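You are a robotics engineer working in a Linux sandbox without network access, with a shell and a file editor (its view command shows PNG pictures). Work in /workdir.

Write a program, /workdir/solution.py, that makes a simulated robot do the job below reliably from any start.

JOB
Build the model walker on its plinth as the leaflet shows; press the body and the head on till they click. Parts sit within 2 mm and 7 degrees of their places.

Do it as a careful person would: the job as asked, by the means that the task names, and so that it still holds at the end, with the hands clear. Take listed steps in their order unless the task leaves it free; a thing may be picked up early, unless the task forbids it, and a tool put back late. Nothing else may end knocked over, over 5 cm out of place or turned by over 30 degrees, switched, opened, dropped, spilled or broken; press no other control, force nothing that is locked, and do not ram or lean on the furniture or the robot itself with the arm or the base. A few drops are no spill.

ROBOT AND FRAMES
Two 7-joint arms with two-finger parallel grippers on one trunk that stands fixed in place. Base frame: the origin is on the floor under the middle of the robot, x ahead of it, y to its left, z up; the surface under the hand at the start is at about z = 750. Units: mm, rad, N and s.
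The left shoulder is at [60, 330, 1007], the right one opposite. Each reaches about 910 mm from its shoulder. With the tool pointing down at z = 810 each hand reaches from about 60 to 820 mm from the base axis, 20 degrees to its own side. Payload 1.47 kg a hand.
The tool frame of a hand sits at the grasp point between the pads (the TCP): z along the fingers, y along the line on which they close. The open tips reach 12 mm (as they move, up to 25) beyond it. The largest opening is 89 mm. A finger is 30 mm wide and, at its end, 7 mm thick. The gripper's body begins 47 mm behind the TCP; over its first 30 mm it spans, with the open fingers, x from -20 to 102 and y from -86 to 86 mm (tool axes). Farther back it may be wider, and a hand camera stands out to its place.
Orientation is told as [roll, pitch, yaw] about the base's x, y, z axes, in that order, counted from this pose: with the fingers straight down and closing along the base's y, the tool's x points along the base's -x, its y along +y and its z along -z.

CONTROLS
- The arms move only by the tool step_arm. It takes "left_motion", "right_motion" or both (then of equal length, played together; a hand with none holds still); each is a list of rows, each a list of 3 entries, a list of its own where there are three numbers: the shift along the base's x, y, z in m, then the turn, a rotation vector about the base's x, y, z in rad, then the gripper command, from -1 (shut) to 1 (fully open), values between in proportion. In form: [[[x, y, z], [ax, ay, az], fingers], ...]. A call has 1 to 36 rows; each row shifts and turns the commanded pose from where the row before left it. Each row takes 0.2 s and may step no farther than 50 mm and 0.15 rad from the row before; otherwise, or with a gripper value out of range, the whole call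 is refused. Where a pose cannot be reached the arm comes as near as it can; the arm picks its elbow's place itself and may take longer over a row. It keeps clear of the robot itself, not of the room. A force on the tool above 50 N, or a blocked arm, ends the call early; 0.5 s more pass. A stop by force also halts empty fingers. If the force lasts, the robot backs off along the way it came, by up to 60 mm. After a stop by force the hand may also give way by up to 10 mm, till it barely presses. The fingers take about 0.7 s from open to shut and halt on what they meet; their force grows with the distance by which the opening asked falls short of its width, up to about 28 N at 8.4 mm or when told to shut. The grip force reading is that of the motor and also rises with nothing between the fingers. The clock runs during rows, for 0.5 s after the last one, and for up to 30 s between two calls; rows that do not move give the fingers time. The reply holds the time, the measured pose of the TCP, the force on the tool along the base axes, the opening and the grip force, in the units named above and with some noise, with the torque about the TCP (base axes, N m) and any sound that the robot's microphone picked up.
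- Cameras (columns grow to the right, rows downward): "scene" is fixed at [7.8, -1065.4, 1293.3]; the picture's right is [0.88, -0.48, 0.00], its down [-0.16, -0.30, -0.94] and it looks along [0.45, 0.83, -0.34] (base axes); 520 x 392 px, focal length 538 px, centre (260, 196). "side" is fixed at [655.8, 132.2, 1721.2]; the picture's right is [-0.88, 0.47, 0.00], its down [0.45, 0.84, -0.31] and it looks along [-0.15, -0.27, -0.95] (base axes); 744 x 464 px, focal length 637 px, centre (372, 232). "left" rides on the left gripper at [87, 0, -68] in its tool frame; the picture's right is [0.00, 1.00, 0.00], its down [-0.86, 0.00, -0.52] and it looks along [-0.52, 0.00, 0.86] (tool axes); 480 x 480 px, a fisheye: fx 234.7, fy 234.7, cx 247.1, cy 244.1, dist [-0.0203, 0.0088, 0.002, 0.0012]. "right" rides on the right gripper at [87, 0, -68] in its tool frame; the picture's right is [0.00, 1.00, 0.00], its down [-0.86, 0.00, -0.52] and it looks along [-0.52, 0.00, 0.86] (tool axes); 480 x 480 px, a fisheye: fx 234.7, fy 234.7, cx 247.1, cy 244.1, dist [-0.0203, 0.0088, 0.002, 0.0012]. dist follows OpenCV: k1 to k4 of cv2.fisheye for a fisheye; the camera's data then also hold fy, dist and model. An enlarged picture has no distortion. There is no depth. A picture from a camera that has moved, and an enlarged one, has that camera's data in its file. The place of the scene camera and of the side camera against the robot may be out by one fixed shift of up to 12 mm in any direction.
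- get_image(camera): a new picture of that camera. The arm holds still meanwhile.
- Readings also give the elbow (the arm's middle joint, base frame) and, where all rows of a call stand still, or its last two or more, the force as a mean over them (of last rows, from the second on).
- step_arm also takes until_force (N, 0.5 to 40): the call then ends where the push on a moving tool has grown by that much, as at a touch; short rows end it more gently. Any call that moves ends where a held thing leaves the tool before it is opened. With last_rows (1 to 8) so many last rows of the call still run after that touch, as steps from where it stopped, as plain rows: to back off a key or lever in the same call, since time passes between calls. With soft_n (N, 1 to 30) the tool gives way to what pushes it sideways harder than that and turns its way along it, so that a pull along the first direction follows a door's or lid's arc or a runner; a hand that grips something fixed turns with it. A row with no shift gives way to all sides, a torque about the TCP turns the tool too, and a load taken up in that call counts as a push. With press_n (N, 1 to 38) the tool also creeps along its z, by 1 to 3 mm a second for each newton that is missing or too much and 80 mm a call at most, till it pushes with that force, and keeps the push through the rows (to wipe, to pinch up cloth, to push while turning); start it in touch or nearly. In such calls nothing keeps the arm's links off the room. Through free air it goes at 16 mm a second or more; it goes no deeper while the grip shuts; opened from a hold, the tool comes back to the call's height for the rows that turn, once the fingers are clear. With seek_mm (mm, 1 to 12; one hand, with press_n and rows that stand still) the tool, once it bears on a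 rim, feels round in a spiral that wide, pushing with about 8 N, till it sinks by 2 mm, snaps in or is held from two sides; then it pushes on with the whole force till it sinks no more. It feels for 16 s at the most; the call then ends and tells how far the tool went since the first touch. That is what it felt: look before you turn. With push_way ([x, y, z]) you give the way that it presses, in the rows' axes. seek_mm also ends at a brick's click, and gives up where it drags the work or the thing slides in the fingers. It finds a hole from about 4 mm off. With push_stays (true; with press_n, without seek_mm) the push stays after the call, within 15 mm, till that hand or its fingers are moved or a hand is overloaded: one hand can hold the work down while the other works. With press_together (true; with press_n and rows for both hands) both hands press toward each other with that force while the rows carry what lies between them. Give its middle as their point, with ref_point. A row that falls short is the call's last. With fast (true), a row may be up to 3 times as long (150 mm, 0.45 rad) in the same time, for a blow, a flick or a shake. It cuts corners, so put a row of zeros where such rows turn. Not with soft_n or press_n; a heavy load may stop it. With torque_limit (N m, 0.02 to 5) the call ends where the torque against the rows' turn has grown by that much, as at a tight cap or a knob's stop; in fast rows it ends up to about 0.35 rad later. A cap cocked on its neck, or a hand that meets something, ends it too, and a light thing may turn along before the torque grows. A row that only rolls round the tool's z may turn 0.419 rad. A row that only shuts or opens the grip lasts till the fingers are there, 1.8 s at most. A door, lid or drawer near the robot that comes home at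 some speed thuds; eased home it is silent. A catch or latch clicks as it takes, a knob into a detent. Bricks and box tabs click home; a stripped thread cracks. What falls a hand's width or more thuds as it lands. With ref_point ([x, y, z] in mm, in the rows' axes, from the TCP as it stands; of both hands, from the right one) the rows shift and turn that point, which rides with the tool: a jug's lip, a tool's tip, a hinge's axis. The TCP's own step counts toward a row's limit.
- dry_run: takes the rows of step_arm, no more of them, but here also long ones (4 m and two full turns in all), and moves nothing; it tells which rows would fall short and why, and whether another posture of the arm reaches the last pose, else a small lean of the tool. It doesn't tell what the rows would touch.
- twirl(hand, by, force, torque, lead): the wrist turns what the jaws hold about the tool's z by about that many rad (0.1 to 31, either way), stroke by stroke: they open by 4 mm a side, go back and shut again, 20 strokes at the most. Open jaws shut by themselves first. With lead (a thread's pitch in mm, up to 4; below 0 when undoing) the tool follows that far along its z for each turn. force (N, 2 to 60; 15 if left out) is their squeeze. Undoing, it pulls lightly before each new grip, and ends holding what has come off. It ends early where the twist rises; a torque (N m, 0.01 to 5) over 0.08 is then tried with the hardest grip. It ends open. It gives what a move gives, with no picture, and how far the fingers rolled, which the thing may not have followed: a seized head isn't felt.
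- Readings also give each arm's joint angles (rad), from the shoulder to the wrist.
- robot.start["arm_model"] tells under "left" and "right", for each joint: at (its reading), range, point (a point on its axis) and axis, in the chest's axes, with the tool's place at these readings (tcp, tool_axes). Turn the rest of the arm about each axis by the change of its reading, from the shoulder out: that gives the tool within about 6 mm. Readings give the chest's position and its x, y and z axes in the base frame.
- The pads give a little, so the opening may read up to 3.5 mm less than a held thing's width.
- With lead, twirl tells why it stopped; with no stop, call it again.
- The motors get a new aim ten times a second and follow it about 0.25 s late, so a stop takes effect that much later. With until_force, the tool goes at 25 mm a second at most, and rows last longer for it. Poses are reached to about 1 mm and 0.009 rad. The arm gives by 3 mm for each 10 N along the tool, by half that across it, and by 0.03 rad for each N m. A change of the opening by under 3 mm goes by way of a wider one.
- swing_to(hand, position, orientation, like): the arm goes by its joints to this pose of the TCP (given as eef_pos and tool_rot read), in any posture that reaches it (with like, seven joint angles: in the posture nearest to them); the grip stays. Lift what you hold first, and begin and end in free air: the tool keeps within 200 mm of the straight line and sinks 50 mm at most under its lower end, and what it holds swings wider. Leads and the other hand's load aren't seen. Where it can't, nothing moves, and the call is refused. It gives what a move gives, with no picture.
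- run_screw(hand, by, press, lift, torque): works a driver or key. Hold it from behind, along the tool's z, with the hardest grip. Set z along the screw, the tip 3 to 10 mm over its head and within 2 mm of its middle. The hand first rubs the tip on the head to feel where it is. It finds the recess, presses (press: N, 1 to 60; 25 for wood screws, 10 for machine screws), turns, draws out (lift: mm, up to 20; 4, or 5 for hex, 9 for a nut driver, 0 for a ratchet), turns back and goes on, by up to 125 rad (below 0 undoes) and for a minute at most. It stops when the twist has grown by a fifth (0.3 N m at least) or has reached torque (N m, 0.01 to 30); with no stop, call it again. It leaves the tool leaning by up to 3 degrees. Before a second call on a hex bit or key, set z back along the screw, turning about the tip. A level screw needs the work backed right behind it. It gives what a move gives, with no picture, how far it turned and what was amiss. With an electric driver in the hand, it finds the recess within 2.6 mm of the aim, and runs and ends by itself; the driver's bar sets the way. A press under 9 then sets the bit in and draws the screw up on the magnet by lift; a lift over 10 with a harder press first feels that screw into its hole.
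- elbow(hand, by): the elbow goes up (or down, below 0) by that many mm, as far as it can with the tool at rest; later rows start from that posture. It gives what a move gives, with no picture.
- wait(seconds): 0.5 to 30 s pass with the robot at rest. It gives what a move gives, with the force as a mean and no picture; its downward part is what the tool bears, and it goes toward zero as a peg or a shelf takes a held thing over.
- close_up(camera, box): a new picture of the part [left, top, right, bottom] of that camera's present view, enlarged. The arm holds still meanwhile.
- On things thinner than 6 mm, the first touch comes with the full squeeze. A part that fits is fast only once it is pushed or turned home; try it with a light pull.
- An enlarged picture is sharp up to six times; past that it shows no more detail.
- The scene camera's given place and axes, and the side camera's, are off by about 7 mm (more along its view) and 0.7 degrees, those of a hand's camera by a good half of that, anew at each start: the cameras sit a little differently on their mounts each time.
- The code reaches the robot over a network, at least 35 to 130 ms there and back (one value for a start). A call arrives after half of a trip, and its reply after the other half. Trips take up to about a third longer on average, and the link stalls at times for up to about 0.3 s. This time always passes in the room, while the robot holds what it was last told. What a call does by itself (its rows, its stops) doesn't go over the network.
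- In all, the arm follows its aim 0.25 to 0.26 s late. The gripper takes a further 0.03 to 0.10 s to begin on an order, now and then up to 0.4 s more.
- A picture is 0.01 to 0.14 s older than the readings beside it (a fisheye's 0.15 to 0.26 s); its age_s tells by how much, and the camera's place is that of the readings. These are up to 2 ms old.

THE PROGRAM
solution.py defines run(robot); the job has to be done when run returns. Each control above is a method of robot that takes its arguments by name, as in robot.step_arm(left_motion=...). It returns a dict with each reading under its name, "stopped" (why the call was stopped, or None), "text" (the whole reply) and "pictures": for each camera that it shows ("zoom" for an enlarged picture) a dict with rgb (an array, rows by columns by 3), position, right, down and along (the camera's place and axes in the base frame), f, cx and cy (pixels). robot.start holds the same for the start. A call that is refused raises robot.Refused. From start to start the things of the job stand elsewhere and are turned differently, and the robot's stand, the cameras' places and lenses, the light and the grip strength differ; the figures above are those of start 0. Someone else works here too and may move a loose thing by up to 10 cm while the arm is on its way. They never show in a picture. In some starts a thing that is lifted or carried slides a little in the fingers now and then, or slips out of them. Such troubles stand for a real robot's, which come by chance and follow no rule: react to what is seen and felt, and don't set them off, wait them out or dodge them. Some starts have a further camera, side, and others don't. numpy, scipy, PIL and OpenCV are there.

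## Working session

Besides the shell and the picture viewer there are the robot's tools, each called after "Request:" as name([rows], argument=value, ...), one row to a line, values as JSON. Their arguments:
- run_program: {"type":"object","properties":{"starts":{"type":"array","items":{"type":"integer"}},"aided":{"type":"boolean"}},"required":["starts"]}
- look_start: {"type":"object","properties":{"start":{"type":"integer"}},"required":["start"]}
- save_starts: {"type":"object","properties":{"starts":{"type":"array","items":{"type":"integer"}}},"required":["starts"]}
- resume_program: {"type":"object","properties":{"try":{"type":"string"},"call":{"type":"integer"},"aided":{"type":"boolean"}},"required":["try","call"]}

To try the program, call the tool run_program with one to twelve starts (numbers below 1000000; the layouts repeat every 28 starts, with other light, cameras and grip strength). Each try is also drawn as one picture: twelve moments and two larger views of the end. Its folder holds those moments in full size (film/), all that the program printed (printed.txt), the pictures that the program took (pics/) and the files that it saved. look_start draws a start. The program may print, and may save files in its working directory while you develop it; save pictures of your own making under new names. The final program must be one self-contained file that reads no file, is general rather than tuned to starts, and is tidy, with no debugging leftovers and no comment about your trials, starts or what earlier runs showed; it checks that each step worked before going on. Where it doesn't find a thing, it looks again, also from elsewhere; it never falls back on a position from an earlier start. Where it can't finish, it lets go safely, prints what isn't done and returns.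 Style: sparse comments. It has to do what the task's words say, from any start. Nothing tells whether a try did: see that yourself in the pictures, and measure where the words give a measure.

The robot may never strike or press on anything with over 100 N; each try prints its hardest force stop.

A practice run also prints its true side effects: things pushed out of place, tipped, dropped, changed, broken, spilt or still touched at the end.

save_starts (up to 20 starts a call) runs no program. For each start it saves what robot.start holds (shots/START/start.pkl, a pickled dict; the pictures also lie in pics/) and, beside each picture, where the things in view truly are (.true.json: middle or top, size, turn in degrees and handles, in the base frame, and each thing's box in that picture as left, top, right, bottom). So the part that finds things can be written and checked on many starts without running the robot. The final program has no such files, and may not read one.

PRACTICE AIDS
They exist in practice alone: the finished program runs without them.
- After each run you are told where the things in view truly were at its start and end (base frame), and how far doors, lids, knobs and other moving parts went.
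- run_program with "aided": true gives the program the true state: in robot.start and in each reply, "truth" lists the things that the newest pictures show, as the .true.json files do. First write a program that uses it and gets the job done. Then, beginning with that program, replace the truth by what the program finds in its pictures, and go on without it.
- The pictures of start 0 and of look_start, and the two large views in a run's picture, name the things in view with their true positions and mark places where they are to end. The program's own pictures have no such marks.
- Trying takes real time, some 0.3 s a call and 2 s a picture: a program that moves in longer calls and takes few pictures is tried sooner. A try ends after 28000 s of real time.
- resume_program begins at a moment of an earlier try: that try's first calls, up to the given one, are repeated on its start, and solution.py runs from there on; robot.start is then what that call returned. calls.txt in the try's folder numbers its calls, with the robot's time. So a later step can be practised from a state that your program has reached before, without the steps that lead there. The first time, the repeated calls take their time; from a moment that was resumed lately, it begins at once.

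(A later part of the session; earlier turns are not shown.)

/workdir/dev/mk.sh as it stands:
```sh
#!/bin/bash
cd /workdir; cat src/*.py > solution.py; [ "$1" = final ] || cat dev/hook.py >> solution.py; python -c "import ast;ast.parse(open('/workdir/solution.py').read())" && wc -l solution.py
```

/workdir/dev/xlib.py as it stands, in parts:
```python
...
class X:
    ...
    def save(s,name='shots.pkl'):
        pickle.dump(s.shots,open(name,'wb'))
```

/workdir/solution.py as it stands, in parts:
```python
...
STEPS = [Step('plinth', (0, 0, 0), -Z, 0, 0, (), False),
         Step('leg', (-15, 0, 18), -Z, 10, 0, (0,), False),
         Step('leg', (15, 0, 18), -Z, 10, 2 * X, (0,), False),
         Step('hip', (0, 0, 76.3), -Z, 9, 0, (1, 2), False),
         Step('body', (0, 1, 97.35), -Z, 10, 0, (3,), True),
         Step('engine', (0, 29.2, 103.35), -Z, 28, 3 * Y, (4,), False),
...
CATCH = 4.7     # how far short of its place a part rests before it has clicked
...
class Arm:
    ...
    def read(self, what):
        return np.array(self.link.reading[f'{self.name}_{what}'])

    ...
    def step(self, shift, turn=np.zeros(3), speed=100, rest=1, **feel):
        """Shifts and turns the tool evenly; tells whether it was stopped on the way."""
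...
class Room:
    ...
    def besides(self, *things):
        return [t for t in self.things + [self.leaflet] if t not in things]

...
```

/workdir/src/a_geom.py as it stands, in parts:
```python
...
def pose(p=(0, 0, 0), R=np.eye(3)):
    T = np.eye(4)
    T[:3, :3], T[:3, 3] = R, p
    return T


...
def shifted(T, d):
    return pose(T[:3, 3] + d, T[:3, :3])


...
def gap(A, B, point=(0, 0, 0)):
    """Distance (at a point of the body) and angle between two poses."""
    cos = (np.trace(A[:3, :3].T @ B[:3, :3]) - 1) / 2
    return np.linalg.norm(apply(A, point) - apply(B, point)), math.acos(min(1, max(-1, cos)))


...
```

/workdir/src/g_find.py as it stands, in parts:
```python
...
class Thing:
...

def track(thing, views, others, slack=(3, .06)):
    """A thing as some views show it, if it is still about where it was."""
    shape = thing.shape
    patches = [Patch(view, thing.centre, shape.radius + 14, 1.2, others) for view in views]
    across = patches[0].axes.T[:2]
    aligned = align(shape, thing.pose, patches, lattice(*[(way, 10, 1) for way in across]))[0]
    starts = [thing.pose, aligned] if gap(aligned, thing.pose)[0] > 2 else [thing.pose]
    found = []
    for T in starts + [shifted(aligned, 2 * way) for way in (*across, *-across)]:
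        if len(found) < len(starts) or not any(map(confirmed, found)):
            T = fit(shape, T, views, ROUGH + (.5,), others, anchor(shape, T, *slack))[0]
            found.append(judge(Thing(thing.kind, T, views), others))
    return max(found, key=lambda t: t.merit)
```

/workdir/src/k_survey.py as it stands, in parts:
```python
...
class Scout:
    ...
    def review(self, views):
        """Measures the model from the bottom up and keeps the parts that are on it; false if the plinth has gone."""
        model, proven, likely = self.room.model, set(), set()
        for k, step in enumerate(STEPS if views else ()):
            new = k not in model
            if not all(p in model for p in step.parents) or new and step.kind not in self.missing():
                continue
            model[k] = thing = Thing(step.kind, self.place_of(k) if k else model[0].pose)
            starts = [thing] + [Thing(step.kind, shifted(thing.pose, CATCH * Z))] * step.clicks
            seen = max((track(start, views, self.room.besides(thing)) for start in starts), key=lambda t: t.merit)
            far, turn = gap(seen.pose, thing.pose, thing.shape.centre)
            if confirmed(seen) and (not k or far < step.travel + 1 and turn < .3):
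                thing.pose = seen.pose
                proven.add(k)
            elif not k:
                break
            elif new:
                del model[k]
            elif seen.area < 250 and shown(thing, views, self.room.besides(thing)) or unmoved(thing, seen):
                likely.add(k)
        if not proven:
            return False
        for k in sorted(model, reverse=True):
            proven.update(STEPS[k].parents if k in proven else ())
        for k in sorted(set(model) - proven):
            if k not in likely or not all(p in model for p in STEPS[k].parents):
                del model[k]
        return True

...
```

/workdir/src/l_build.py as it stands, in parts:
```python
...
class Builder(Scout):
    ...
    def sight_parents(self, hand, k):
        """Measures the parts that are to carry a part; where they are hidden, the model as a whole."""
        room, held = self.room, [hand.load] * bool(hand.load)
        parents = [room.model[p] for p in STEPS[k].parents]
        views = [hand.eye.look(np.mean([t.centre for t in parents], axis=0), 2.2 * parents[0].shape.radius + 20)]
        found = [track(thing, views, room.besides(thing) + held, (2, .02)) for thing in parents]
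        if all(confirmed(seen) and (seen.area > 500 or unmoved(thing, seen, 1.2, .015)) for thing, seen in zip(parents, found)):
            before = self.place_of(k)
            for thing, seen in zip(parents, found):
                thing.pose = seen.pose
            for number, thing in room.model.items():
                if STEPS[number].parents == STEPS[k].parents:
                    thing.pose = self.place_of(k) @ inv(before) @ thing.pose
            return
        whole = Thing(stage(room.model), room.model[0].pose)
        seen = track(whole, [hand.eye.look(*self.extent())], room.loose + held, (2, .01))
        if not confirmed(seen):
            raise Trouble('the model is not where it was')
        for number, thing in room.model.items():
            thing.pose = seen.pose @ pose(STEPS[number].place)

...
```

```bash
cd /workdir && python - <<'E'
p='src/g_find.py'; s=open(p).read()
s=s.replace('''def track(thing, views, others, slack=(3, .06)):
    """A thing as some views show it, if it is still about where it was."""''','''def track(thing, views, others, slack=(3, .06), also=()):
    """A thing as some views show it, if it is still about where it was or at one of some further poses."""''')
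s=s.replace('''    starts = [thing.pose, aligned] if gap(aligned, thing.pose)[0] > 2 else [thing.pose]
''','''    starts = [thing.pose, *also] + [aligned] * int(gap(aligned, thing.pose)[0] > 2)
''')
open(p,'w').write(s)
p='src/k_survey.py'; s=open(p).read()
s=s.replace("""            starts = [thing] + [Thing(step.kind, shifted(thing.pose, CATCH * Z))] * step.clicks
            seen = max((track(start, views, self.room.besides(thing)) for start in starts), key=lambda t: t.merit)
""","""            seen = track(thing, views, self.room.besides(thing), also=[shifted(thing.pose, CATCH * Z)] * step.clicks)
""")
open(p,'w').write(s)
p='src/l_build.py'; s=open(p).read()
s=s.replace("""        found = [track(thing, views, room.besides(thing) + held, (2, .02)) for thing in parents]
""","""        found = [track(thing, views, room.besides(thing) + held, (2, .02), [room.model[0].pose @ pose(STEPS[p].place)])
                 for p, thing in zip(STEPS[k].parents, parents)]
""")
open(p,'w').write(s)
E
cat src/a_geom.py src/d_eyes.py src/e_colour.py; dev/mk.sh final; python -m pyflakes solution.py 2>&1 | head; awk 'length>125' solution.py | wc -l
```

```text
"""Builds the model walker on its plinth. Units: mm, rad, N. Poses are 4x4 matrices."""
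import collections
import contextlib
import functools
import itertools
import math

import cv2
import numpy as np
from scipy.ndimage import map_coordinates
from scipy.spatial import ConvexHull, cKDTree
from scipy.spatial.transform import Rotation

# ---------------------------------------------------------------- geometry

X, Y, Z = np.eye(3)


def unit(v):
    v = np.asarray(v, float)
    return v / np.maximum(np.linalg.norm(v, axis=-1, keepdims=True), 1e-12)


def rot(v):
    return cv2.Rodrigues(np.asarray(v, float))[0]


def rotvec(R):
    return Rotation.from_matrix(R[:3, :3]).as_rotvec()


def pose(p=(0, 0, 0), R=np.eye(3)):
    T = np.eye(4)
    T[:3, :3], T[:3, 3] = R, p
    return T


def inv(T):
    return pose(-T[:3, :3].T @ T[:3, 3], T[:3, :3].T)


def apply(T, points):
    return np.asarray(points) @ T[:3, :3].T + T[:3, 3]


def shifted(T, d):
    return pose(T[:3, 3] + d, T[:3, :3])


def turned(T, w, about):
    R = rot(w)
    return pose(about + R @ (T[:3, 3] - about), R @ T[:3, :3])


def gap(A, B, point=(0, 0, 0)):
    """Distance (at a point of the body) and angle between two poses."""
    cos = (np.trace(A[:3, :3].T @ B[:3, :3]) - 1) / 2
    return np.linalg.norm(apply(A, point) - apply(B, point)), math.acos(min(1, max(-1, cos)))


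def angle(a, b):
    return math.acos(min(1, max(-1, float(unit(a) @ unit(b)))))


def tilt(T):
    return angle(T[:3, 2], Z)


def heading(T):
    return math.atan2(T[1, 0] - T[0, 1], T[0, 0] + T[1, 1])


def wrap(a):
    return (a + math.pi) % (2 * math.pi) - math.pi


def arc(a, b):
    """The shortest rotation that takes direction a to b."""
    axis = np.cross(a, b)
    if np.linalg.norm(axis) < 1e-6:
        axis = np.cross(a, X if abs(unit(a)[0]) < .9 else Y)
    return rot(unit(axis) * angle(a, b))


def middle_of(points):
    points = np.reshape(points, (-1, 3))
    return (points.min(0) + points.max(0)) / 2


def sphere(n):
    k = np.arange(n) + .5
    z, a = 1 - 2 * k / n, k * math.pi * (3 - 5 ** .5)
    return np.c_[np.sqrt(1 - z * z) * np.cos(a), np.sqrt(1 - z * z) * np.sin(a), z]


def box(x, y, z, r=0):
    """Corners of a box given by its three ranges (a number: symmetric), rounded by r."""
    spans = np.array([(-s, s) if np.isscalar(s) else s for s in (x, y, z)], float)
    if not r:
        return np.array(list(itertools.product(*spans)))
    octant = unit([d for d in itertools.product(range(3), repeat=3) if sum(d) == 2])
    middle, half = spans.mean(1), np.abs(np.diff(spans)[:, 0]) / 2 - r
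    return np.vstack([middle + np.array(s) * (half + r * octant)
                      for s in itertools.product((-1, 1), repeat=3)])


def disc(axis, centre, radius, n=16):
    a = np.arange(n) * 2 * math.pi / n
    return np.roll(np.c_[0 * a, np.cos(a), np.sin(a)], axis, 1) * radius * 1.01 + centre


def rod(axis, centre, radius, span):
    return np.vstack([disc(axis, np.add(centre, np.eye(3)[axis] * s), radius) for s in span])


def peg(x, y, z0, z1, chamfer, inset):
    return np.vstack([box(x, y, (z0, z1 - chamfer)), box(x - inset, y - inset, (z1, z1))])


YELLOW, TEAL, RED, GREY, CLAY, WHITE, WOOD, PLAIN, STEEL = range(9)


class Shape:
    """A union of coloured convex solids, each given by its corner points."""

    def __init__(self, solids, step=1.5):
        self.colours, self.step = np.array([c for c, _ in solids] + [-1]), step
        self.solids = [np.asarray(v, float) for _, v in solids]
        self.corners = np.vstack(self.solids)
        self.centre = middle_of(self.corners)
        self.radius = np.linalg.norm(self.corners - self.centre, axis=1).max()
        self.hull = self.corners[ConvexHull(self.corners).vertices]
        self.planes, self.facets, edges = [], [], []
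        for k, verts in enumerate(self.solids):
            hull = ConvexHull(verts)
            eq = hull.equations
            self.planes.append(eq[np.unique(eq.round(4), axis=0, return_index=True)[1]])
            self.facets += [(verts[tri], e[:3]) for tri, e in zip(hull.simplices, eq)]
            for i, (tri, around) in enumerate(zip(hull.simplices, hull.neighbors)):
                for m, j in enumerate(around):
                    if j > i and eq[i, :3] @ eq[j, :3] < .9999:
                        a, b = verts[np.delete(tri, m)]
                        length = np.linalg.norm(b - a)
                        n = int(length / step + .5)
                        edges += [np.r_[a + (b - a) * (s + .5) / n, (b - a) / length, eq[i, :3], eq[j, :3], k]
                                  for s in range(n)]
        self.edges = np.array(edges)
        limit = np.array([.87 if len(v) <= 20 else .62 for v in self.solids])[self.edges[:, 12].astype(int)]
        self.sharp = (self.edges[:, 6:9] * self.edges[:, 9:12]).sum(1) < limit
        self.balls = np.array([np.r_[v.mean(0), np.linalg.norm(v - v.mean(0), axis=1).max()]
                               for v in self.solids])

    def cloud(self):
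        return np.vstack([self.edges[::2, :3], self.surface(2.5 * self.step)])

    def mass_centre(self):
        return np.average(self.balls[:, :3], 0, [ConvexHull(v).volume for v in self.solids])

    def cast(self, origin, rays):
        """For unit rays from one origin: how far off the first solid is, and its number (-1: none)."""
        depth, first = np.full(len(rays), np.inf), np.full(len(rays), -1)
        to = self.balls[:, :3] - origin
        near = (to ** 2).sum(1) - (rays @ to.T) ** 2 < self.balls[:, 3] ** 2
        for k in np.flatnonzero(near.any(0)):
            i = np.flatnonzero(near[:, k])
            normals, offsets = self.planes[k][:, :3], self.planes[k][:, 3]
            slope = normals @ rays[i].T + 1e-12
            t = -(normals @ origin + offsets)[:, None] / slope
            enter = np.where(slope < 0, t, 0).max(0)
            hit = (enter < np.where(slope > 0, t, np.inf).min(0)) & (enter < depth[i])
            depth[i[hit]], first[i[hit]] = enter[hit], k
        return depth, first

    def distance(self, points):
        """About how far points are from the shape; below zero inside."""
        return np.min([(p[:, :3] @ points.T + p[:, 3:]).max(0) for p in self.planes], axis=0)

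    def surface(self, step):
        """Points spread over the outer surface."""
        rng = np.random.default_rng(0)
        corners, normals = (np.array(v) for v in zip(*self.facets))
        area = np.linalg.norm(np.cross(corners[:, 1] - corners[:, 0], corners[:, 2] - corners[:, 0]), axis=1) / 2
        i = np.searchsorted(np.cumsum(area), np.arange(step ** 2 / 2, area.sum() - 1e-6, step ** 2))
        points = np.einsum('nk,nkd->nd', rng.dirichlet((1, 1, 1), len(i)), corners[i])
        return points[self.distance(points + .05 * normals[i]) > 0]


# ---------------------------------------------------------------- cameras

def camera_pose(picture):
    U, _, V = np.linalg.svd(np.array([picture[k] for k in ('right', 'down', 'along')], float).T)
    return pose(picture['position'], U @ V)


def through_lens(lens, points, zoom=1.):
    """Pixels of points that are given in a camera's own axes."""
    if 'dist' in lens:
        r = np.hypot(points[..., 0], points[..., 1]) + 1e-9
        off_axis = np.arctan2(r, points[..., 2])
        scale = off_axis * np.polyval(np.r_[lens['dist'][::-1], 1], off_axis ** 2) / r
    else:
        scale = 1 / np.maximum(points[..., 2], 1e-3)
    return points[..., :2] * scale[..., None] * lens['f'] * zoom + (lens['cx'], lens['cy'])


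def hidden_by_hand(tool, opening, origin, points):
    """Whether a gripper stands between its own camera and these points."""
    boxes = hand_boxes(opening)[:10] + np.array([-1, 1])[:, None] * (.7, .3, .7)
    start = apply(inv(tool), origin)
    way = apply(inv(tool), points) - start + 1e-9
    enter, leave = 0, 1
    for k in range(3):
        a, b = ((boxes[:, end, k, None] - start[k]) / way[:, k] for end in (0, 1))
        enter, leave = np.maximum(enter, np.minimum(a, b)), np.minimum(leave, np.maximum(a, b))
    return (enter < leave).any(0)


class Eye:
    """A hand camera, with what has been learnt of how it truly sits."""

    def __init__(self, arm):
        self.arm = arm
        self.lens = arm.link.robot.start['pictures'][arm.name]
        self.mount = inv(arm.pose) @ camera_pose(self.lens)
        self.error, self.zoom, self.balance = np.eye(4), 1., np.ones(3, np.float32)
        self.doubt = 6.

    def at(self, tool):
        return tool @ self.mount @ self.error

    def sees(self, tool, point, size, opening=WIDEST):
        camera = self.at(tool)
        rim = point + sphere(8) * size / 2
        return (angle(point - camera[:3, 3], camera[:3, 2]) < .9
                and not hidden_by_hand(tool, opening, camera[:3, 3], rim).any())

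    def glance(self):
        reply = self.arm.link.call('get_image', camera=self.arm.name)
        return View(self, reply['pictures'][self.arm.name], self.arm.pose, self.arm.opening)

    def look(self, points, size):
        """An enlarged picture that just takes in balls of this size round one or more points."""
        rim = np.reshape(points, (-1, 1, 3)) + sphere(60) * size / 2
        rim = apply(inv(self.at(self.arm.pose)), rim.reshape(-1, 3))
        uv = through_lens(self.lens, rim)
        middle, half = np.clip((uv.min(0) + uv.max(0)) / 2, 12, 468), np.ptp(uv, axis=0) / 2
        half = np.maximum(half * (1 - .3 * min(1, angle(rim.mean(0), Z) ** 2)), 12)
        frame = np.clip(np.r_[middle - half, middle + half], 0, 480).round()
        reply = self.arm.link.call('close_up', camera=self.arm.name, box=[int(v) for v in frame])
        return View(self, reply['pictures']['zoom'], self.arm.pose, self.arm.opening)


class View:
    def __init__(self, eye, picture, tool, opening):
        self.eye, self.lens, self.tool, self.opening = eye, picture, tool, opening
        self.given, self.rgb = camera_pose(picture), np.asarray(picture['rgb'], np.uint8)

    @property
    def pose(self):
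        return self.given @ self.eye.error

    @property
    def origin(self):
        return self.pose[:3, 3]

    def project(self, points):
        return through_lens(self.lens, apply(inv(self.pose), points), self.eye.zoom)

    def grain(self, point):
        """The size of a pixel at a point."""
        across = arc(Z, point - self.origin).T[:2]
        return 1 / max(np.linalg.norm(self.project(point + across) - self.project(point), axis=1).min(), .05)

    def covers(self, points):
        uv = self.project(points)
        inside = ((uv > 2) & (uv < np.array(self.rgb.shape[1::-1]) - 3)).all(1)
        inside &= unit(points - self.origin) @ self.pose[:3, 2] > .5
        return inside & ~hidden_by_hand(self.tool, self.opening, self.origin, points)

    def colours(self, uv):
        """The picture's colours at a two-dimensional array of pixels, freed of the camera's cast."""
        uv = uv.astype(np.float32)
        return cv2.remap(self.rgb, uv[..., 0], uv[..., 1], cv2.INTER_LINEAR, borderMode=cv2.BORDER_REPLICATE) * self.eye.balance


# ---------------------------------------------------------------- colours

TABLE_COLOUR = np.array([205, 172, 124], np.float32)
# Mean and spread of log red/green, log green/blue and log brightness, once the table has its own colour.
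PALETTE = [
    (YELLOW, (.31, .95, 4.82), (.04, .26, .2)), (YELLOW, (.36, .85, 4.32), (.03, .17, .25)),
    (YELLOW, (.4, 1.1, 4.23), (.04, .18, .28)), (YELLOW, (.38, .72, 3.4), (.05, .17, .3)),
    (YELLOW, (.15, .52, 5.15), (.05, .07, .15)),
    (TEAL, (-.3, .08, 4.09), (.12, .06, .25)), (TEAL, (-.48, -.03, 4.72), (.12, .04, .22)),
    (TEAL, (-.17, .1, 3.5), (.07, .06, .3)),
    (RED, (.76, .3, 4.06), (.1, .07, .28)), (RED, (.68, .19, 4.64), (.1, .05, .22)),
    (RED, (.7, .28, 3.35), (.11, .1, .3)),
    (GREY, (.18, .22, 3.86), (.08, .09, .28)), (GREY, (.07, .1, 4.02), (.04, .04, .28)),
    (GREY, (.03, .02, 4.5), (.03, .03, .33)), (GREY, (.1, .13, 3.1), (.07, .08, .33)),
    (CLAY, (.33, .33, 4.9), (.03, .04, .2)), (CLAY, (.38, .33, 4.4), (.035, .04, .22)),
    (CLAY, (.25, .29, 5.15), (.035, .03, .13)),
    (WHITE, (.06, .11, 5.2), (.025, .03, .19)), (WHITE, (.04, .09, 5.41), (.03, .04, .13)),
    (WHITE, (0, 0, 5.4), (.09, .1, .12)),
    (WOOD, (.18, .34, 4.88), (.025, .035, .21)), (WOOD, (.16, .3, 5.12), (.025, .035, .16))]


def colour_table():
    level = np.log(((np.arange(64) + .5) / 3.5) ** 2 + 10).astype(np.float32)
    r, g, b = np.meshgrid(level, level, level, indexing='ij', sparse=True)
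    odds = np.zeros((64, 64, 64, 9), np.float32)
    for colour, mean, spread in PALETTE:
        far = sum(((v - m) / s) ** 2 for v, m, s in zip((r - g, g - b, (r + g + b) / 3), mean, spread))
        odds[..., colour] += (1 + far / 6) ** -4.5 / np.prod(spread)
    odds /= odds.sum(-1, keepdims=True)
    odds[..., PLAIN] = .8 * odds[..., :CLAY].sum(-1) + .15
    odds[..., STEEL] = odds[..., :PLAIN] @ (.1, .4, .1, .95, .5, .7, .5)
    return odds.reshape(-1, 9)


COLOUR_TABLE = colour_table()


def colour_odds(rgb):
    """For each pixel, how likely it is to be of each colour."""
    level = np.minimum(np.sqrt(rgb) * 3.5, 63).astype(np.int32)
    return COLOUR_TABLE[level[..., 0] << 12 | level[..., 1] << 6 | level[..., 2]]


def paint(shape, T, origin, points):
    """The colour (-1: none) and depth of a shape on the rays from an origin through points."""
    start = apply(inv(T), origin)
    depth, solid = shape.cast(start, unit(apply(inv(T), points.reshape(-1, 3)) - start))
    return shape.colours[solid].reshape(points.shape[:-1]), depth.reshape(points.shape[:-1])


def in_line(thing, origin, point, reach):
    return np.linalg.norm(np.cross(thing.centre - origin, unit(point - origin))) < thing.shape.radius + reach


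class Patch:
    """A square of a view, seen head-on, with how well each colour would explain each of its pixels."""

    def __init__(self, view, centre, half, step, others=()):
        self.origin, self.centre, self.step = view.origin, centre, step
        self.axes, self.n = arc(Z, centre - self.origin), math.ceil(half / step)
        line = np.arange(-self.n, self.n + 1) * step
        self.grid = centre + np.stack(np.meshgrid(line, line), -1) @ self.axes.T[:2]
        odds = colour_odds(view.colours(view.project(self.grid)))
        self.open = view.covers(self.grid.reshape(-1, 3)).reshape(odds.shape[:2]).astype(np.float32)
        self.screen = np.full(self.open.shape, np.inf)
        for other in others:
            if in_line(other, self.origin, centre, 1.5 * half):
                colour, depth = paint(other.shape, other.pose, self.origin, self.grid)
                self.open *= np.where(colour < 0, 1, 1 - np.take_along_axis(odds, colour[..., None], 2)[..., 0])
                self.screen = np.minimum(self.screen, depth)
        self.open *= self.screen > np.linalg.norm(self.grid - self.origin, axis=-1) - 5
        self.gain = (2 * odds - 1) * self.open[..., None] * step ** 2

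    def pixels(self, points):
        local = (points - self.origin) @ self.axes
        return local[..., :2] / local[..., 2:] * np.linalg.norm(self.centre - self.origin) / self.step + self.n

    def score(self, shape, T):
        """The area that a pose explains less the area that it gets wrong, and the area that it covers."""
        colour, depth = paint(shape, T, self.origin, self.grid)
        on = depth < self.screen
        return self.gain[on, colour[on]].sum(), self.open[on].sum() * self.step ** 2

    def slide(self, shape, T, shifts):
        """The same gain for many shifts of a pose."""
        centre, n = apply(T, shape.centre), math.ceil(1.1 * shape.radius / self.step)
        line = np.arange(-n, n + 1) * self.step
        colour = paint(shape, T, self.origin, centre + np.stack(np.meshgrid(line, line), -1) @ self.axes.T[:2])[0]
        total = np.zeros(self.open.shape, np.float32)
        for c in set(colour.flat) - {-1}:
            total += cv2.filter2D(self.gain[..., c], -1, (colour == c).astype(np.float32), borderType=cv2.BORDER_CONSTANT)
        return map_coordinates(total, self.pixels(centre + shifts).T[::-1], order=1, cval=total.min())


def lattice(*spans):
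    """All combinations of shifts, each span being a direction, a reach and a step."""
    lines = [np.outer(np.arange(-(reach // step), reach // step + 1) * step, way) for way, reach, step in spans]
    return sum(line.reshape((-1,) + (1,) * k + (3,)) for k, line in enumerate(lines)).reshape(-1, 3)


def align(shape, T, patches, shifts):
    """The best of some shifts of a pose, and its gain."""
    gain = sum(patch.slide(shape, T, shifts) for patch in patches)
    best = (gain - .02 * (shifts ** 2).sum(1) ** .5).argmax()
    return shifted(T, shifts[best]), gain[best]
2189 solution.py
python3.13: No module named pyflakes
12
```

```bash
cd /workdir && dev/mk.sh && cp -r src bak/src_052
```

```text
2289 solution.py
```

Request:
run_program(starts=[106,107,108,109,110,112,113,114,115,116,139,145], aided=false)

```text
start 106: the program ran to its end; ended at 679 s after 429 calls; force stops 0; side effects: none; picture: runs/052_start106/film.png
truly, at the start (base frame, mm): display plinth middle [524.0, -108.0, 775.0], turned -15.0 degrees; walker leg middle [685.0, 128.0, 792.0], turned 76.0 degrees; walker leg middle [692.0, -150.0, 792.0], turned -34.0 degrees; walker hip block middle [499.0, -415.0, 765.0], turned -55.0 degrees; engine pack middle [571.0, 217.0, 773.0], turned -132.0 degrees; claw arm middle [389.0, 187.0, 775.0], turned -176.0 degrees; drill arm middle [708.0, -32.0, 784.0], turned -77.0 degrees; walker body middle [712.0, -224.0, 785.0], turned 168.0 degrees; walker head middle [601.0, 134.0, 769.0], turned -92.0 degrees; cream project board middle [605.0, -100.0, 754.0], turned -90.0 degrees
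truly, at the end (base frame, mm): display plinth middle [524.0, -108.0, 775.0], turned -15.0 degrees; walker leg middle [508.0, -108.0, 810.0], turned -16.0 degrees; walker leg middle [537.0, -116.0, 810.0], turned -15.0 degrees; walker hip block middle [524.0, -110.0, 850.0], turned -15.0 degrees; engine pack middle [532.0, -79.0, 885.0], turned -15.0 degrees; claw arm middle [493.0, -112.0, 871.0], turned -15.0 degrees; drill arm middle [549.0, -128.0, 871.0], turned -15.0 degrees; walker body middle [525.0, -107.0, 882.0], turned -15.0 degrees; walker head middle [524.0, -107.0, 911.0], turned -16.0 degrees
Taking stock, as the claw is not seen on the model.
The walker is built.

start 107: the program ran to its end; ended at 865 s after 563 calls; force stops 0; side effects: none; picture: runs/052_start107/film.png
truly, at the start (base frame, mm): display plinth middle [397.0, -216.0, 766.0], turned -88.0 degrees; walker leg middle [672.0, 92.0, 792.0], turned 106.0 degrees; walker leg middle [527.0, -88.0, 792.0], turned 23.0 degrees; walker hip block middle [564.0, -274.0, 774.0], turned -75.0 degrees; engine pack middle [531.0, -159.0, 782.0], turned 52.0 degrees; claw arm middle [704.0, -208.0, 784.0], turned 103.0 degrees; drill arm middle [705.0, -348.0, 784.0], turned -34.0 degrees; walker body middle [540.0, -15.0, 785.0], turned -66.0 degrees; walker head middle [472.0, -332.0, 766.0], turned -134.0 degrees; cream project board middle [616.0, -133.0, 754.0], turned -91.0 degrees; leaflet middle [871.0, -159.0, 883.0], turned -89.0 degrees
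truly, at the end (base frame, mm): display plinth middle [397.0, -217.0, 766.0], turned -88.0 degrees; walker leg middle [391.0, -202.0, 801.0], turned -87.0 degrees; walker leg middle [392.0, -232.0, 801.0], turned -88.0 degrees; walker hip block middle [395.0, -217.0, 841.0], turned -87.0 degrees; engine pack middle [426.0, -216.0, 876.0], turned -87.0 degrees; claw arm middle [383.0, -189.0, 862.0], turned -87.0 degrees; drill arm middle [385.0, -248.0, 862.0], turned -87.0 degrees; walker body middle [398.0, -217.0, 873.0], turned -87.0 degrees; walker head middle [397.0, -217.0, 902.0], turned -86.0 degrees
Taking stock, as the fingers did not close on the leg as planned.
Taking stock, as the body is not where it was.
Taking stock, as the fingers did not close on the claw as planned.
Taking stock, as the fingers did not close on the drill as planned.
The walker is built.

start 108: the program ran to its end; ended at 595 s after 376 calls; force stops 0; side effects: none; picture: runs/052_start108/film.png
truly, at the start (base frame, mm): display plinth middle [472.0, 158.0, 766.0], turned 82.0 degrees; walker leg middle [710.0, -152.0, 792.0], turned -178.0 degrees; walker leg middle [633.0, -333.0, 792.0], turned -49.0 degrees; walker hip block middle [489.0, -177.0, 765.0], turned 110.0 degrees; engine pack middle [591.0, -163.0, 782.0], turned -31.0 degrees; claw arm middle [736.0, -85.0, 784.0], turned -22.0 degrees; drill arm middle [736.0, -282.0, 784.0], turned -140.0 degrees; walker body middle [418.0, -78.0, 776.0], turned 126.0 degrees; walker head middle [673.0, 24.0, 769.0], turned 86.0 degrees; cream project board middle [663.0, -111.0, 754.0], turned -89.0 degrees
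truly, at the end (base frame, mm): display plinth middle [472.0, 158.0, 766.0], turned 82.0 degrees; walker leg middle [479.0, 172.0, 801.0], turned 82.0 degrees; walker leg middle [475.0, 143.0, 801.0], turned 82.0 degrees; walker hip block middle [474.0, 157.0, 841.0], turned 82.0 degrees; engine pack middle [443.0, 161.0, 876.0], turned 82.0 degrees; claw arm middle [481.0, 127.0, 862.0], turned 82.0 degrees; drill arm middle [489.0, 185.0, 862.0], turned 82.0 degrees; walker body middle [471.0, 158.0, 873.0], turned 82.0 degrees; walker head middle [472.0, 158.0, 902.0], turned 82.0 degrees
The walker is built.

start 109: the program ran to its end; ended at 248 s after 191 calls; force stops 0; side effects: none; picture: runs/052_start109/film.png
truly, at the start (base frame, mm): display plinth middle [691.0, -148.0, 775.0], turned 9.0 degrees; walker leg middle [507.0, -139.0, 783.0], turned -178.0 degrees; walker leg middle [585.0, -42.0, 792.0], turned -148.0 degrees; walker hip block middle [649.0, -365.0, 765.0], turned 125.0 degrees; engine pack middle [698.0, 55.0, 782.0], turned -84.0 degrees; claw arm middle [536.0, 113.0, 775.0], turned -1.0 degrees; drill arm middle [735.0, -263.0, 784.0], turned 43.0 degrees; walker body middle [827.0, 156.0, 785.0], turned 119.0 degrees; walker head middle [703.0, -27.0, 769.0], turned 102.0 degrees; cream project board middle [705.0, -50.0, 754.0], turned -90.0 degrees
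truly, at the end (base frame, mm): display plinth middle [741.0, -166.0, 775.0], turned 10.0 degrees; walker leg middle [507.0, -139.0, 783.0], turned -178.0 degrees; walker leg middle [585.0, -42.0, 792.0], turned -148.0 degrees; walker hip block middle [649.0, -365.0, 765.0], turned 125.0 degrees; engine pack middle [698.0, 55.0, 782.0], turned -84.0 degrees; claw arm middle [536.0, 113.0, 775.0], turned -1.0 degrees; drill arm middle [735.0, -263.0, 784.0], turned 43.0 degrees; walker body middle [827.0, 156.0, 785.0], turned 119.0 degrees; walker head middle [703.0, -27.0, 769.0], turned 102.0 degrees; cream project board middle [705.0, -50.0, 754.0], turned -90.0 degrees
Taking stock, as the pictures of the plinth do not agree.
Taking stock, as the pictures of the plinth do not agree.
Taking stock, as the plinth is not to be seen.
Taking stock, as the plinth is not to be seen.
Taking stock, as the plinth is not to be seen.
Taking stock, as the plinth is not to be seen.
Taking stock, as the plinth is not to be seen.
Taking stock, as the plinth is not to be seen.
Taking stock, as the plinth is not to be seen.
dev stop

start 110: the program ran to its end; ended at 582 s after 384 calls; force stops 0; side effects: none; picture: runs/052_start110/film.png
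truly, at the start (base frame, mm): display plinth middle [510.0, -101.0, 773.0], turned -161.0 degrees; walker leg middle [718.0, -87.0, 792.0], turned 124.0 degrees; walker leg middle [776.0, -136.0, 792.0], turned 99.0 degrees; walker hip block middle [557.0, 12.0, 774.0], turned -6.0 degrees; engine pack middle [684.0, 89.0, 782.0], turned 48.0 degrees; claw arm middle [681.0, -255.0, 784.0], turned -169.0 degrees; drill arm middle [465.0, -203.0, 775.0], turned 154.0 degrees; walker body middle [509.0, -351.0, 780.0], turned -176.0 degrees; walker head middle [609.0, -231.0, 769.0], turned 131.0 degrees; cream project board middle [663.0, -111.0, 754.0], turned -90.0 degrees
truly, at the end (base frame, mm): display plinth middle [452.0, -76.0, 766.0], turned -160.0 degrees; walker leg middle [465.0, -66.0, 801.0], turned -161.0 degrees; walker leg middle [437.0, -76.0, 801.0], turned -161.0 degrees; walker hip block middle [452.0, -74.0, 841.0], turned -161.0 degrees; engine pack middle [462.0, -104.0, 876.0], turned -160.0 degrees; claw arm middle [476.0, -55.0, 862.0], turned -160.0 degrees; drill arm middle [420.0, -73.0, 862.0], turned -161.0 degrees; walker body middle [452.0, -77.0, 873.0], turned -160.0 degrees; walker head middle [452.0, -76.0, 902.0], turned -160.0 degrees
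The walker is built.

start 112: the program ran to its end; ended at 759 s after 484 calls; force stops 0; side effects: none; picture: runs/052_start112/film.png
truly, at the start (base frame, mm): display plinth middle [541.0, 130.0, 775.0], turned 76.0 degrees; walker leg middle [689.0, -221.0, 792.0], turned -62.0 degrees; walker leg middle [674.0, -140.0, 792.0], turned 63.0 degrees; walker hip block middle [372.0, -290.0, 765.0], turned -94.0 degrees; engine pack middle [483.0, -30.0, 782.0], turned -170.0 degrees; claw arm middle [585.0, -242.0, 784.0], turned 48.0 degrees; drill arm middle [665.0, -304.0, 784.0], turned 12.0 degrees; walker body middle [485.0, -197.0, 785.0], turned -15.0 degrees; walker head middle [449.0, 29.0, 761.0], turned 83.0 degrees; cream project board middle [599.0, -79.0, 754.0], turned -90.0 degrees
truly, at the end (base frame, mm): display plinth middle [561.0, 67.0, 775.0], turned 75.0 degrees; walker leg middle [563.0, 52.0, 810.0], turned 75.0 degrees; walker leg middle [570.0, 81.0, 810.0], turned 75.0 degrees; walker hip block middle [564.0, 67.0, 850.0], turned 76.0 degrees; engine pack middle [533.0, 75.0, 885.0], turned 76.0 degrees; claw arm middle [566.0, 36.0, 871.0], turned 76.0 degrees; drill arm middle [582.0, 93.0, 871.0], turned 76.0 degrees; walker body middle [561.0, 68.0, 882.0], turned 76.0 degrees; walker head middle [561.0, 68.0, 911.0], turned 76.0 degrees
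Taking stock, as the drill is not seen on the model.
Taking stock, as the fingers did not close on the drill as planned.
The walker is built.

start 113: the program ran to its end; ended at 893 s after 573 calls; force stops 0; side effects: none; picture: runs/052_start113/film.png
truly, at the start (base frame, mm): display plinth middle [543.0, -106.0, 775.0], turned -162.0 degrees; walker leg middle [557.0, 180.0, 792.0], turned -1.0 degrees; walker leg middle [731.0, -211.0, 792.0], turned 160.0 degrees; walker hip block middle [590.0, -288.0, 772.0], turned -135.0 degrees; engine pack middle [564.0, 2.0, 782.0], turned -44.0 degrees; claw arm middle [739.0, -63.0, 784.0], turned -106.0 degrees; drill arm middle [492.0, 80.0, 761.0], turned 5.0 degrees; walker body middle [738.0, 224.0, 780.0], turned -7.0 degrees; walker head middle [648.0, 292.0, 760.0], turned -178.0 degrees; cream project board middle [648.0, -43.0, 754.0], turned -95.0 degrees
truly, at the end (base frame, mm): display plinth middle [543.0, -106.0, 775.0], turned -162.0 degrees; walker leg middle [527.0, -106.0, 810.0], turned -163.0 degrees; walker leg middle [556.0, -97.0, 810.0], turned -163.0 degrees; walker hip block middle [542.0, -104.0, 850.0], turned -163.0 degrees; engine pack middle [551.0, -134.0, 885.0], turned -162.0 degrees; claw arm middle [566.0, -86.0, 871.0], turned -162.0 degrees; drill arm middle [510.0, -102.0, 871.0], turned -163.0 degrees; walker body middle [543.0, -107.0, 882.0], turned -162.0 degrees; walker head middle [543.0, -107.0, 911.0], turned -163.0 degrees
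Taking stock, as the body has left the fingers.
Taking stock, as the body has left the fingers.
Taking stock, as the body has left the fingers.
The walker is built.

start 114: the program ran to its end; ended at 623 s after 401 calls; force stops 0; side effects: none; picture: runs/052_start114/film.png
truly, at the start (base frame, mm): display plinth middle [577.0, 76.0, 775.0], turned 73.0 degrees; walker leg middle [455.0, 32.0, 792.0], turned -9.0 degrees; walker leg middle [496.0, 178.0, 792.0], turned 82.0 degrees; walker hip block middle [474.0, -162.0, 774.0], turned 144.0 degrees; engine pack middle [706.0, 133.0, 782.0], turned -83.0 degrees; claw arm middle [747.0, -18.0, 761.0], turned -1.0 degrees; drill arm middle [674.0, -113.0, 784.0], turned 68.0 degrees; walker body middle [650.0, -286.0, 775.0], turned 21.0 degrees; walker head middle [436.0, -101.0, 762.0], turned -13.0 degrees; cream project board middle [585.0, -18.0, 754.0], turned -88.0 degrees
truly, at the end (base frame, mm): display plinth middle [544.0, 28.0, 775.0], turned 75.0 degrees; walker leg middle [545.0, 12.0, 810.0], turned 75.0 degrees; walker leg middle [553.0, 41.0, 810.0], turned 75.0 degrees; walker hip block middle [546.0, 27.0, 850.0], turned 75.0 degrees; engine pack middle [516.0, 35.0, 885.0], turned 75.0 degrees; claw arm middle [548.0, -4.0, 871.0], turned 75.0 degrees; drill arm middle [565.0, 53.0, 871.0], turned 75.0 degrees; walker body middle [543.0, 28.0, 882.0], turned 75.0 degrees; walker head middle [543.0, 28.0, 911.0], turned 75.0 degrees
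Taking stock, as the fingers did not close on the plinth as planned.
The walker is built.

start 115: the program ran to its end; ended at 705 s after 471 calls; force stops 0; side effects: none; picture: runs/052_start115/film.png
truly, at the start (base frame, mm): display plinth middle [589.0, -158.0, 775.0], turned -174.0 degrees; walker leg middle [659.0, -17.0, 792.0], turned -11.0 degrees; walker leg middle [501.0, -255.0, 783.0], turned -137.0 degrees; walker hip block middle [696.0, -407.0, 771.0], turned -147.0 degrees; engine pack middle [505.0, -47.0, 773.0], turned 41.0 degrees; claw arm middle [480.0, 43.0, 774.0], turned 97.0 degrees; drill arm middle [810.0, 15.0, 768.0], turned -180.0 degrees; walker body middle [596.0, -438.0, 776.0], turned 163.0 degrees; walker head middle [630.0, 148.0, 760.0], turned -147.0 degrees; cream project board middle [655.0, -150.0, 754.0], turned -90.0 degrees
truly, at the end (base frame, mm): display plinth middle [439.0, -146.0, 766.0], turned -175.0 degrees; walker leg middle [454.0, -140.0, 801.0], turned -175.0 degrees; walker leg middle [424.0, -142.0, 801.0], turned -175.0 degrees; walker hip block middle [440.0, -144.0, 841.0], turned -175.0 degrees; engine pack middle [442.0, -175.0, 876.0], turned -175.0 degrees; claw arm middle [468.0, -131.0, 862.0], turned -175.0 degrees; drill arm middle [409.0, -135.0, 862.0], turned -175.0 degrees; walker body middle [440.0, -147.0, 873.0], turned -175.0 degrees; walker head middle [440.0, -146.0, 902.0], turned -175.0 degrees
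Taking stock, as the plinth has left the fingers.
Taking stock, as the drill is not where it was.
The walker is built.

start 116: the program ran to its end; ended at 676 s after 422 calls; force stops 0; side effects: none; picture: runs/052_start116/film.png
truly, at the start (base frame, mm): display plinth middle [538.0, -260.0, 773.0], turned -12.0 degrees; walker leg middle [729.0, -194.0, 792.0], turned 62.0 degrees; walker leg middle [667.0, -359.0, 783.0], turned -95.0 degrees; walker hip block middle [547.0, -40.0, 770.0], turned -105.0 degrees; engine pack middle [841.0, -6.0, 778.0], turned 41.0 degrees; claw arm middle [754.0, 131.0, 784.0], turned -79.0 degrees; drill arm middle [540.0, 28.0, 761.0], turned -1.0 degrees; walker body middle [591.0, 114.0, 785.0], turned 52.0 degrees; walker head middle [672.0, -267.0, 769.0], turned -105.0 degrees; cream project board middle [694.0, -73.0, 754.0], turned -91.0 degrees
truly, at the end (base frame, mm): display plinth middle [465.0, -136.0, 766.0], turned -12.0 degrees; walker leg middle [449.0, -138.0, 801.0], turned -11.0 degrees; walker leg middle [479.0, -144.0, 801.0], turned -12.0 degrees; walker hip block middle [465.0, -138.0, 841.0], turned -11.0 degrees; engine pack middle [472.0, -107.0, 876.0], turned -11.0 degrees; claw arm middle [434.0, -142.0, 862.0], turned -11.0 degrees; drill arm middle [492.0, -155.0, 862.0], turned -11.0 degrees; walker body middle [466.0, -135.0, 873.0], turned -11.0 degrees; walker head middle [466.0, -135.0, 902.0], turned -12.0 degrees
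The walker is built.

start 139: the program ran to its end; ended at 698 s after 461 calls; force stops 0; side effects: none; picture: runs/052_start139/film.png
truly, at the start (base frame, mm): display plinth middle [527.0, 19.0, 774.0], turned -94.0 degrees; walker leg middle [648.0, -61.0, 792.0], turned -169.0 degrees; walker leg middle [634.0, -132.0, 792.0], turned 23.0 degrees; walker hip block middle [593.0, -214.0, 774.0], turned 134.0 degrees; engine pack middle [596.0, 265.0, 779.0], turned -78.0 degrees; claw arm middle [487.0, -98.0, 774.0], turned 72.0 degrees; drill arm middle [647.0, -305.0, 775.0], turned 97.0 degrees; walker body middle [746.0, 213.0, 785.0], turned 44.0 degrees; walker head middle [726.0, -62.0, 769.0], turned -117.0 degrees; cream project board middle [663.0, 9.0, 754.0], turned -91.0 degrees
truly, at the end (base frame, mm): display plinth middle [452.0, 21.0, 766.0], turned -94.0 degrees; walker leg middle [448.0, 37.0, 801.0], turned -94.0 degrees; walker leg middle [446.0, 7.0, 801.0], turned -94.0 degrees; walker hip block middle [450.0, 21.0, 841.0], turned -95.0 degrees; engine pack middle [481.0, 19.0, 876.0], turned -95.0 degrees; claw arm middle [442.0, 51.0, 862.0], turned -95.0 degrees; drill arm middle [436.0, -7.0, 862.0], turned -95.0 degrees; walker body middle [453.0, 21.0, 873.0], turned -95.0 degrees; walker head middle [453.0, 21.0, 902.0], turned -95.0 degrees
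Taking stock, as the body is not where it was.
The walker is built.

start 145: the program ran to its end; ended at 803 s after 512 calls; force stops 0; side effects: none; picture: runs/052_start145/film.png
truly, at the start (base frame, mm): display plinth middle [678.0, -55.0, 775.0], turned 36.0 degrees; walker leg middle [620.0, 271.0, 792.0], turned -139.0 degrees; walker leg middle [769.0, 210.0, 792.0], turned 92.0 degrees; walker hip block middle [519.0, 139.0, 771.0], turned -172.0 degrees; engine pack middle [494.0, 82.0, 773.0], turned 70.0 degrees; claw arm middle [771.0, -153.0, 784.0], turned 96.0 degrees; drill arm middle [617.0, -220.0, 775.0], turned 121.0 degrees; walker body middle [714.0, 298.0, 782.0], turned -17.0 degrees; walker head middle [688.0, 225.0, 769.0], turned -101.0 degrees; cream project board middle [664.0, 39.0, 754.0], turned -90.0 degrees
truly, at the end (base frame, mm): display plinth middle [585.0, -5.0, 775.0], turned 36.0 degrees; walker leg middle [577.0, -18.0, 810.0], turned 36.0 degrees; walker leg middle [601.0, 0.0, 810.0], turned 36.0 degrees; walker hip block middle [587.0, -6.0, 850.0], turned 37.0 degrees; engine pack middle [569.0, 19.0, 885.0], turned 37.0 degrees; claw arm middle [570.0, -32.0, 871.0], turned 37.0 degrees; drill arm middle [618.0, 3.0, 871.0], turned 37.0 degrees; walker body middle [585.0, -4.0, 882.0], turned 37.0 degrees; walker head middle [586.0, -4.0, 911.0], turned 37.0 degrees
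The walker is built.
```

```bash
cd /workdir; grep -v "step \[" runs/052_start109/log.txt | sed -E 's/ +/ /g' | cut -c1-130 | head -36; python dev/show.py 052_start109 0 1 2 3 4 5 6 7 2>&1 | tail -2
```

```text
 0 c0 learn_cameras 
 11 c6 #0 recog plinth [686 -146 774] ag 84/84 riv [] v [3] 1.2s
 50 c24 TROUBLE the pictures of the plinth do not agree
 50 c24 learn_cameras 
 58 c30 #1 recog plinth [734 -167 778] ag 88/91 riv [] v [15] 0.9s
 101 c48 TROUBLE the pictures of the plinth do not agree
 101 c48 learn_cameras 
 106 c54 #2 recog none v [27] 0.2s
 106 c54 #3 recog none v [26] 0.3s
 113 c59 #4 recog none v [30] 0.3s
 113 c60 #5 recog none v [31] 0.3s
 121 c66 #6 recog none v [35] 0.3s
 121 c66 #7 recog none v [34] 0.3s
 121 c67 #8 recog none v [36] 0.3s
 121 c67 TROUBLE the plinth is not to be seen
 121 c67 learn_cameras 
 128 c73 #9 recog none v [40] 0.3s
 128 c73 #10 recog none v [39] 0.2s
 128 c74 #11 recog none v [41] 0.3s
 135 c79 #12 recog none v [44] 0.3s
 135 c81 #13 recog none v [46] 0.3s
 135 c81 #14 recog none v [45] 0.3s
 144 c87 #15 recog none v [50] 0.2s
 144 c87 #16 recog none v [49] 0.3s
 144 c88 #17 recog none v [51] 0.3s
 144 c88 TROUBLE the plinth is not to be seen
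 144 c88 learn_cameras 
 149 c94 #18 recog none v [55] 0.3s
 149 c94 #19 recog none v [54] 0.3s
 149 c95 #20 recog none v [56] 0.3s
 156 c100 #21 recog none v [59] 0.3s
 156 c102 #22 recog none v [61] 0.3s
 156 c102 #23 recog none v [60] 0.3s
 164 c108 #24 recog none v [65] 0.2s
 164 c108 #25 recog none v [64] 0.3s
 164 c109 #26 recog none v [66] 0.3s
                                         ~~~~~~^^^^^^^^^^^
KeyError: None
```

View /tmp/v.png

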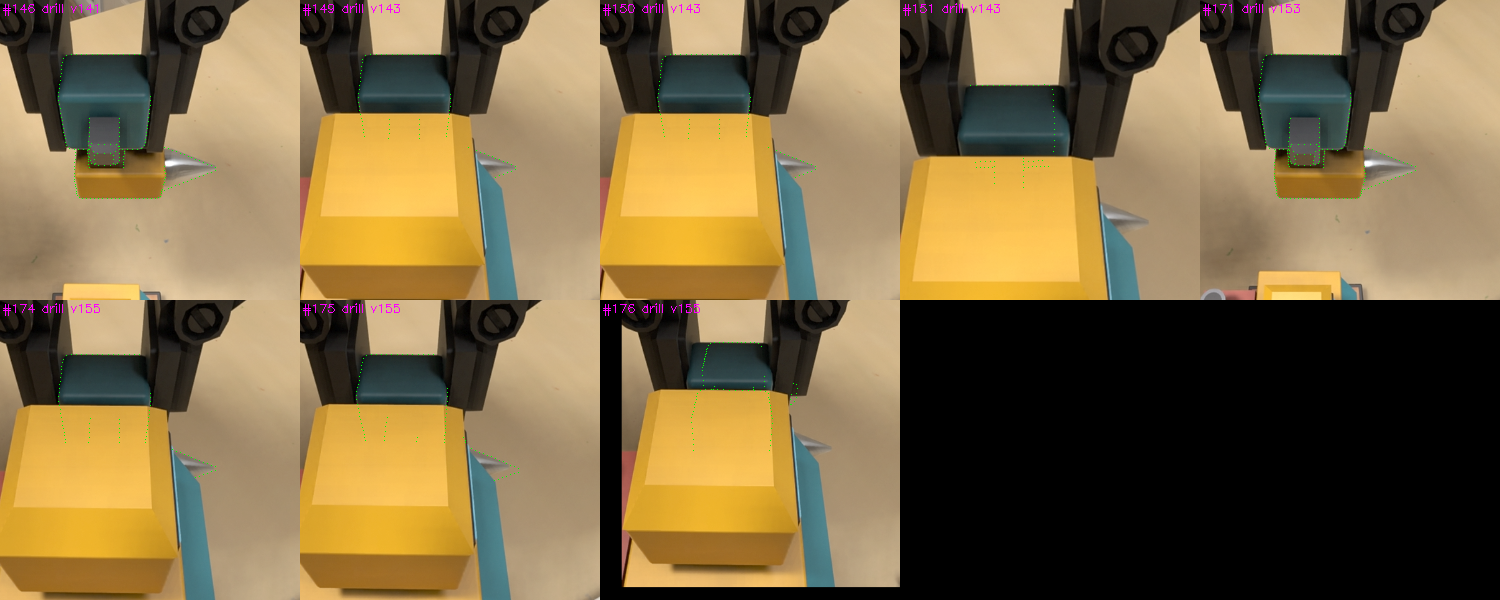

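```bash
cd /workdir && ls runs/052_start109/pics | grep png | head -34 | tr '\n' ' '; python - <<'E'
import glob
from PIL import Image,ImageDraw
fs=sorted(glob.glob('/workdir/runs/052_start109/pics/*.png'))[:32]
W=Image.new('RGB',(8*190,4*190))
for i,f in enumerate(fs):
    im=Image.open(f).convert('RGB').resize((190,190)); ImageDraw.Draw(im).text((2,2),f.split('/')[-1][:-4],fill=(255,0,255)); W.paste(im,(i%8*190,i//8*190))
W.save('/tmp/v109.png')
E
```

```text
000_left.png 000_right.png 000_scene.png 000_side.png 005_left.png 006_right.png 007_zoom.png 008_zoom.png 012_zoom.png 015_zoom.png 017_zoom.png 020_zoom.png 024_zoom.png 027_zoom.png 030_zoom.png 032_zoom.png 036_left.png 037_right.png 038_zoom.png 039_zoom.png 044_zoom.png 046_zoom.png 049_zoom.png 052_zoom.png 056_zoom.png 058_zoom.png 061_zoom.png 063_zoom.png 067_left.png 068_right.png 069_zoom.png 070_zoom.png 074_left.png 075_right.png 
```

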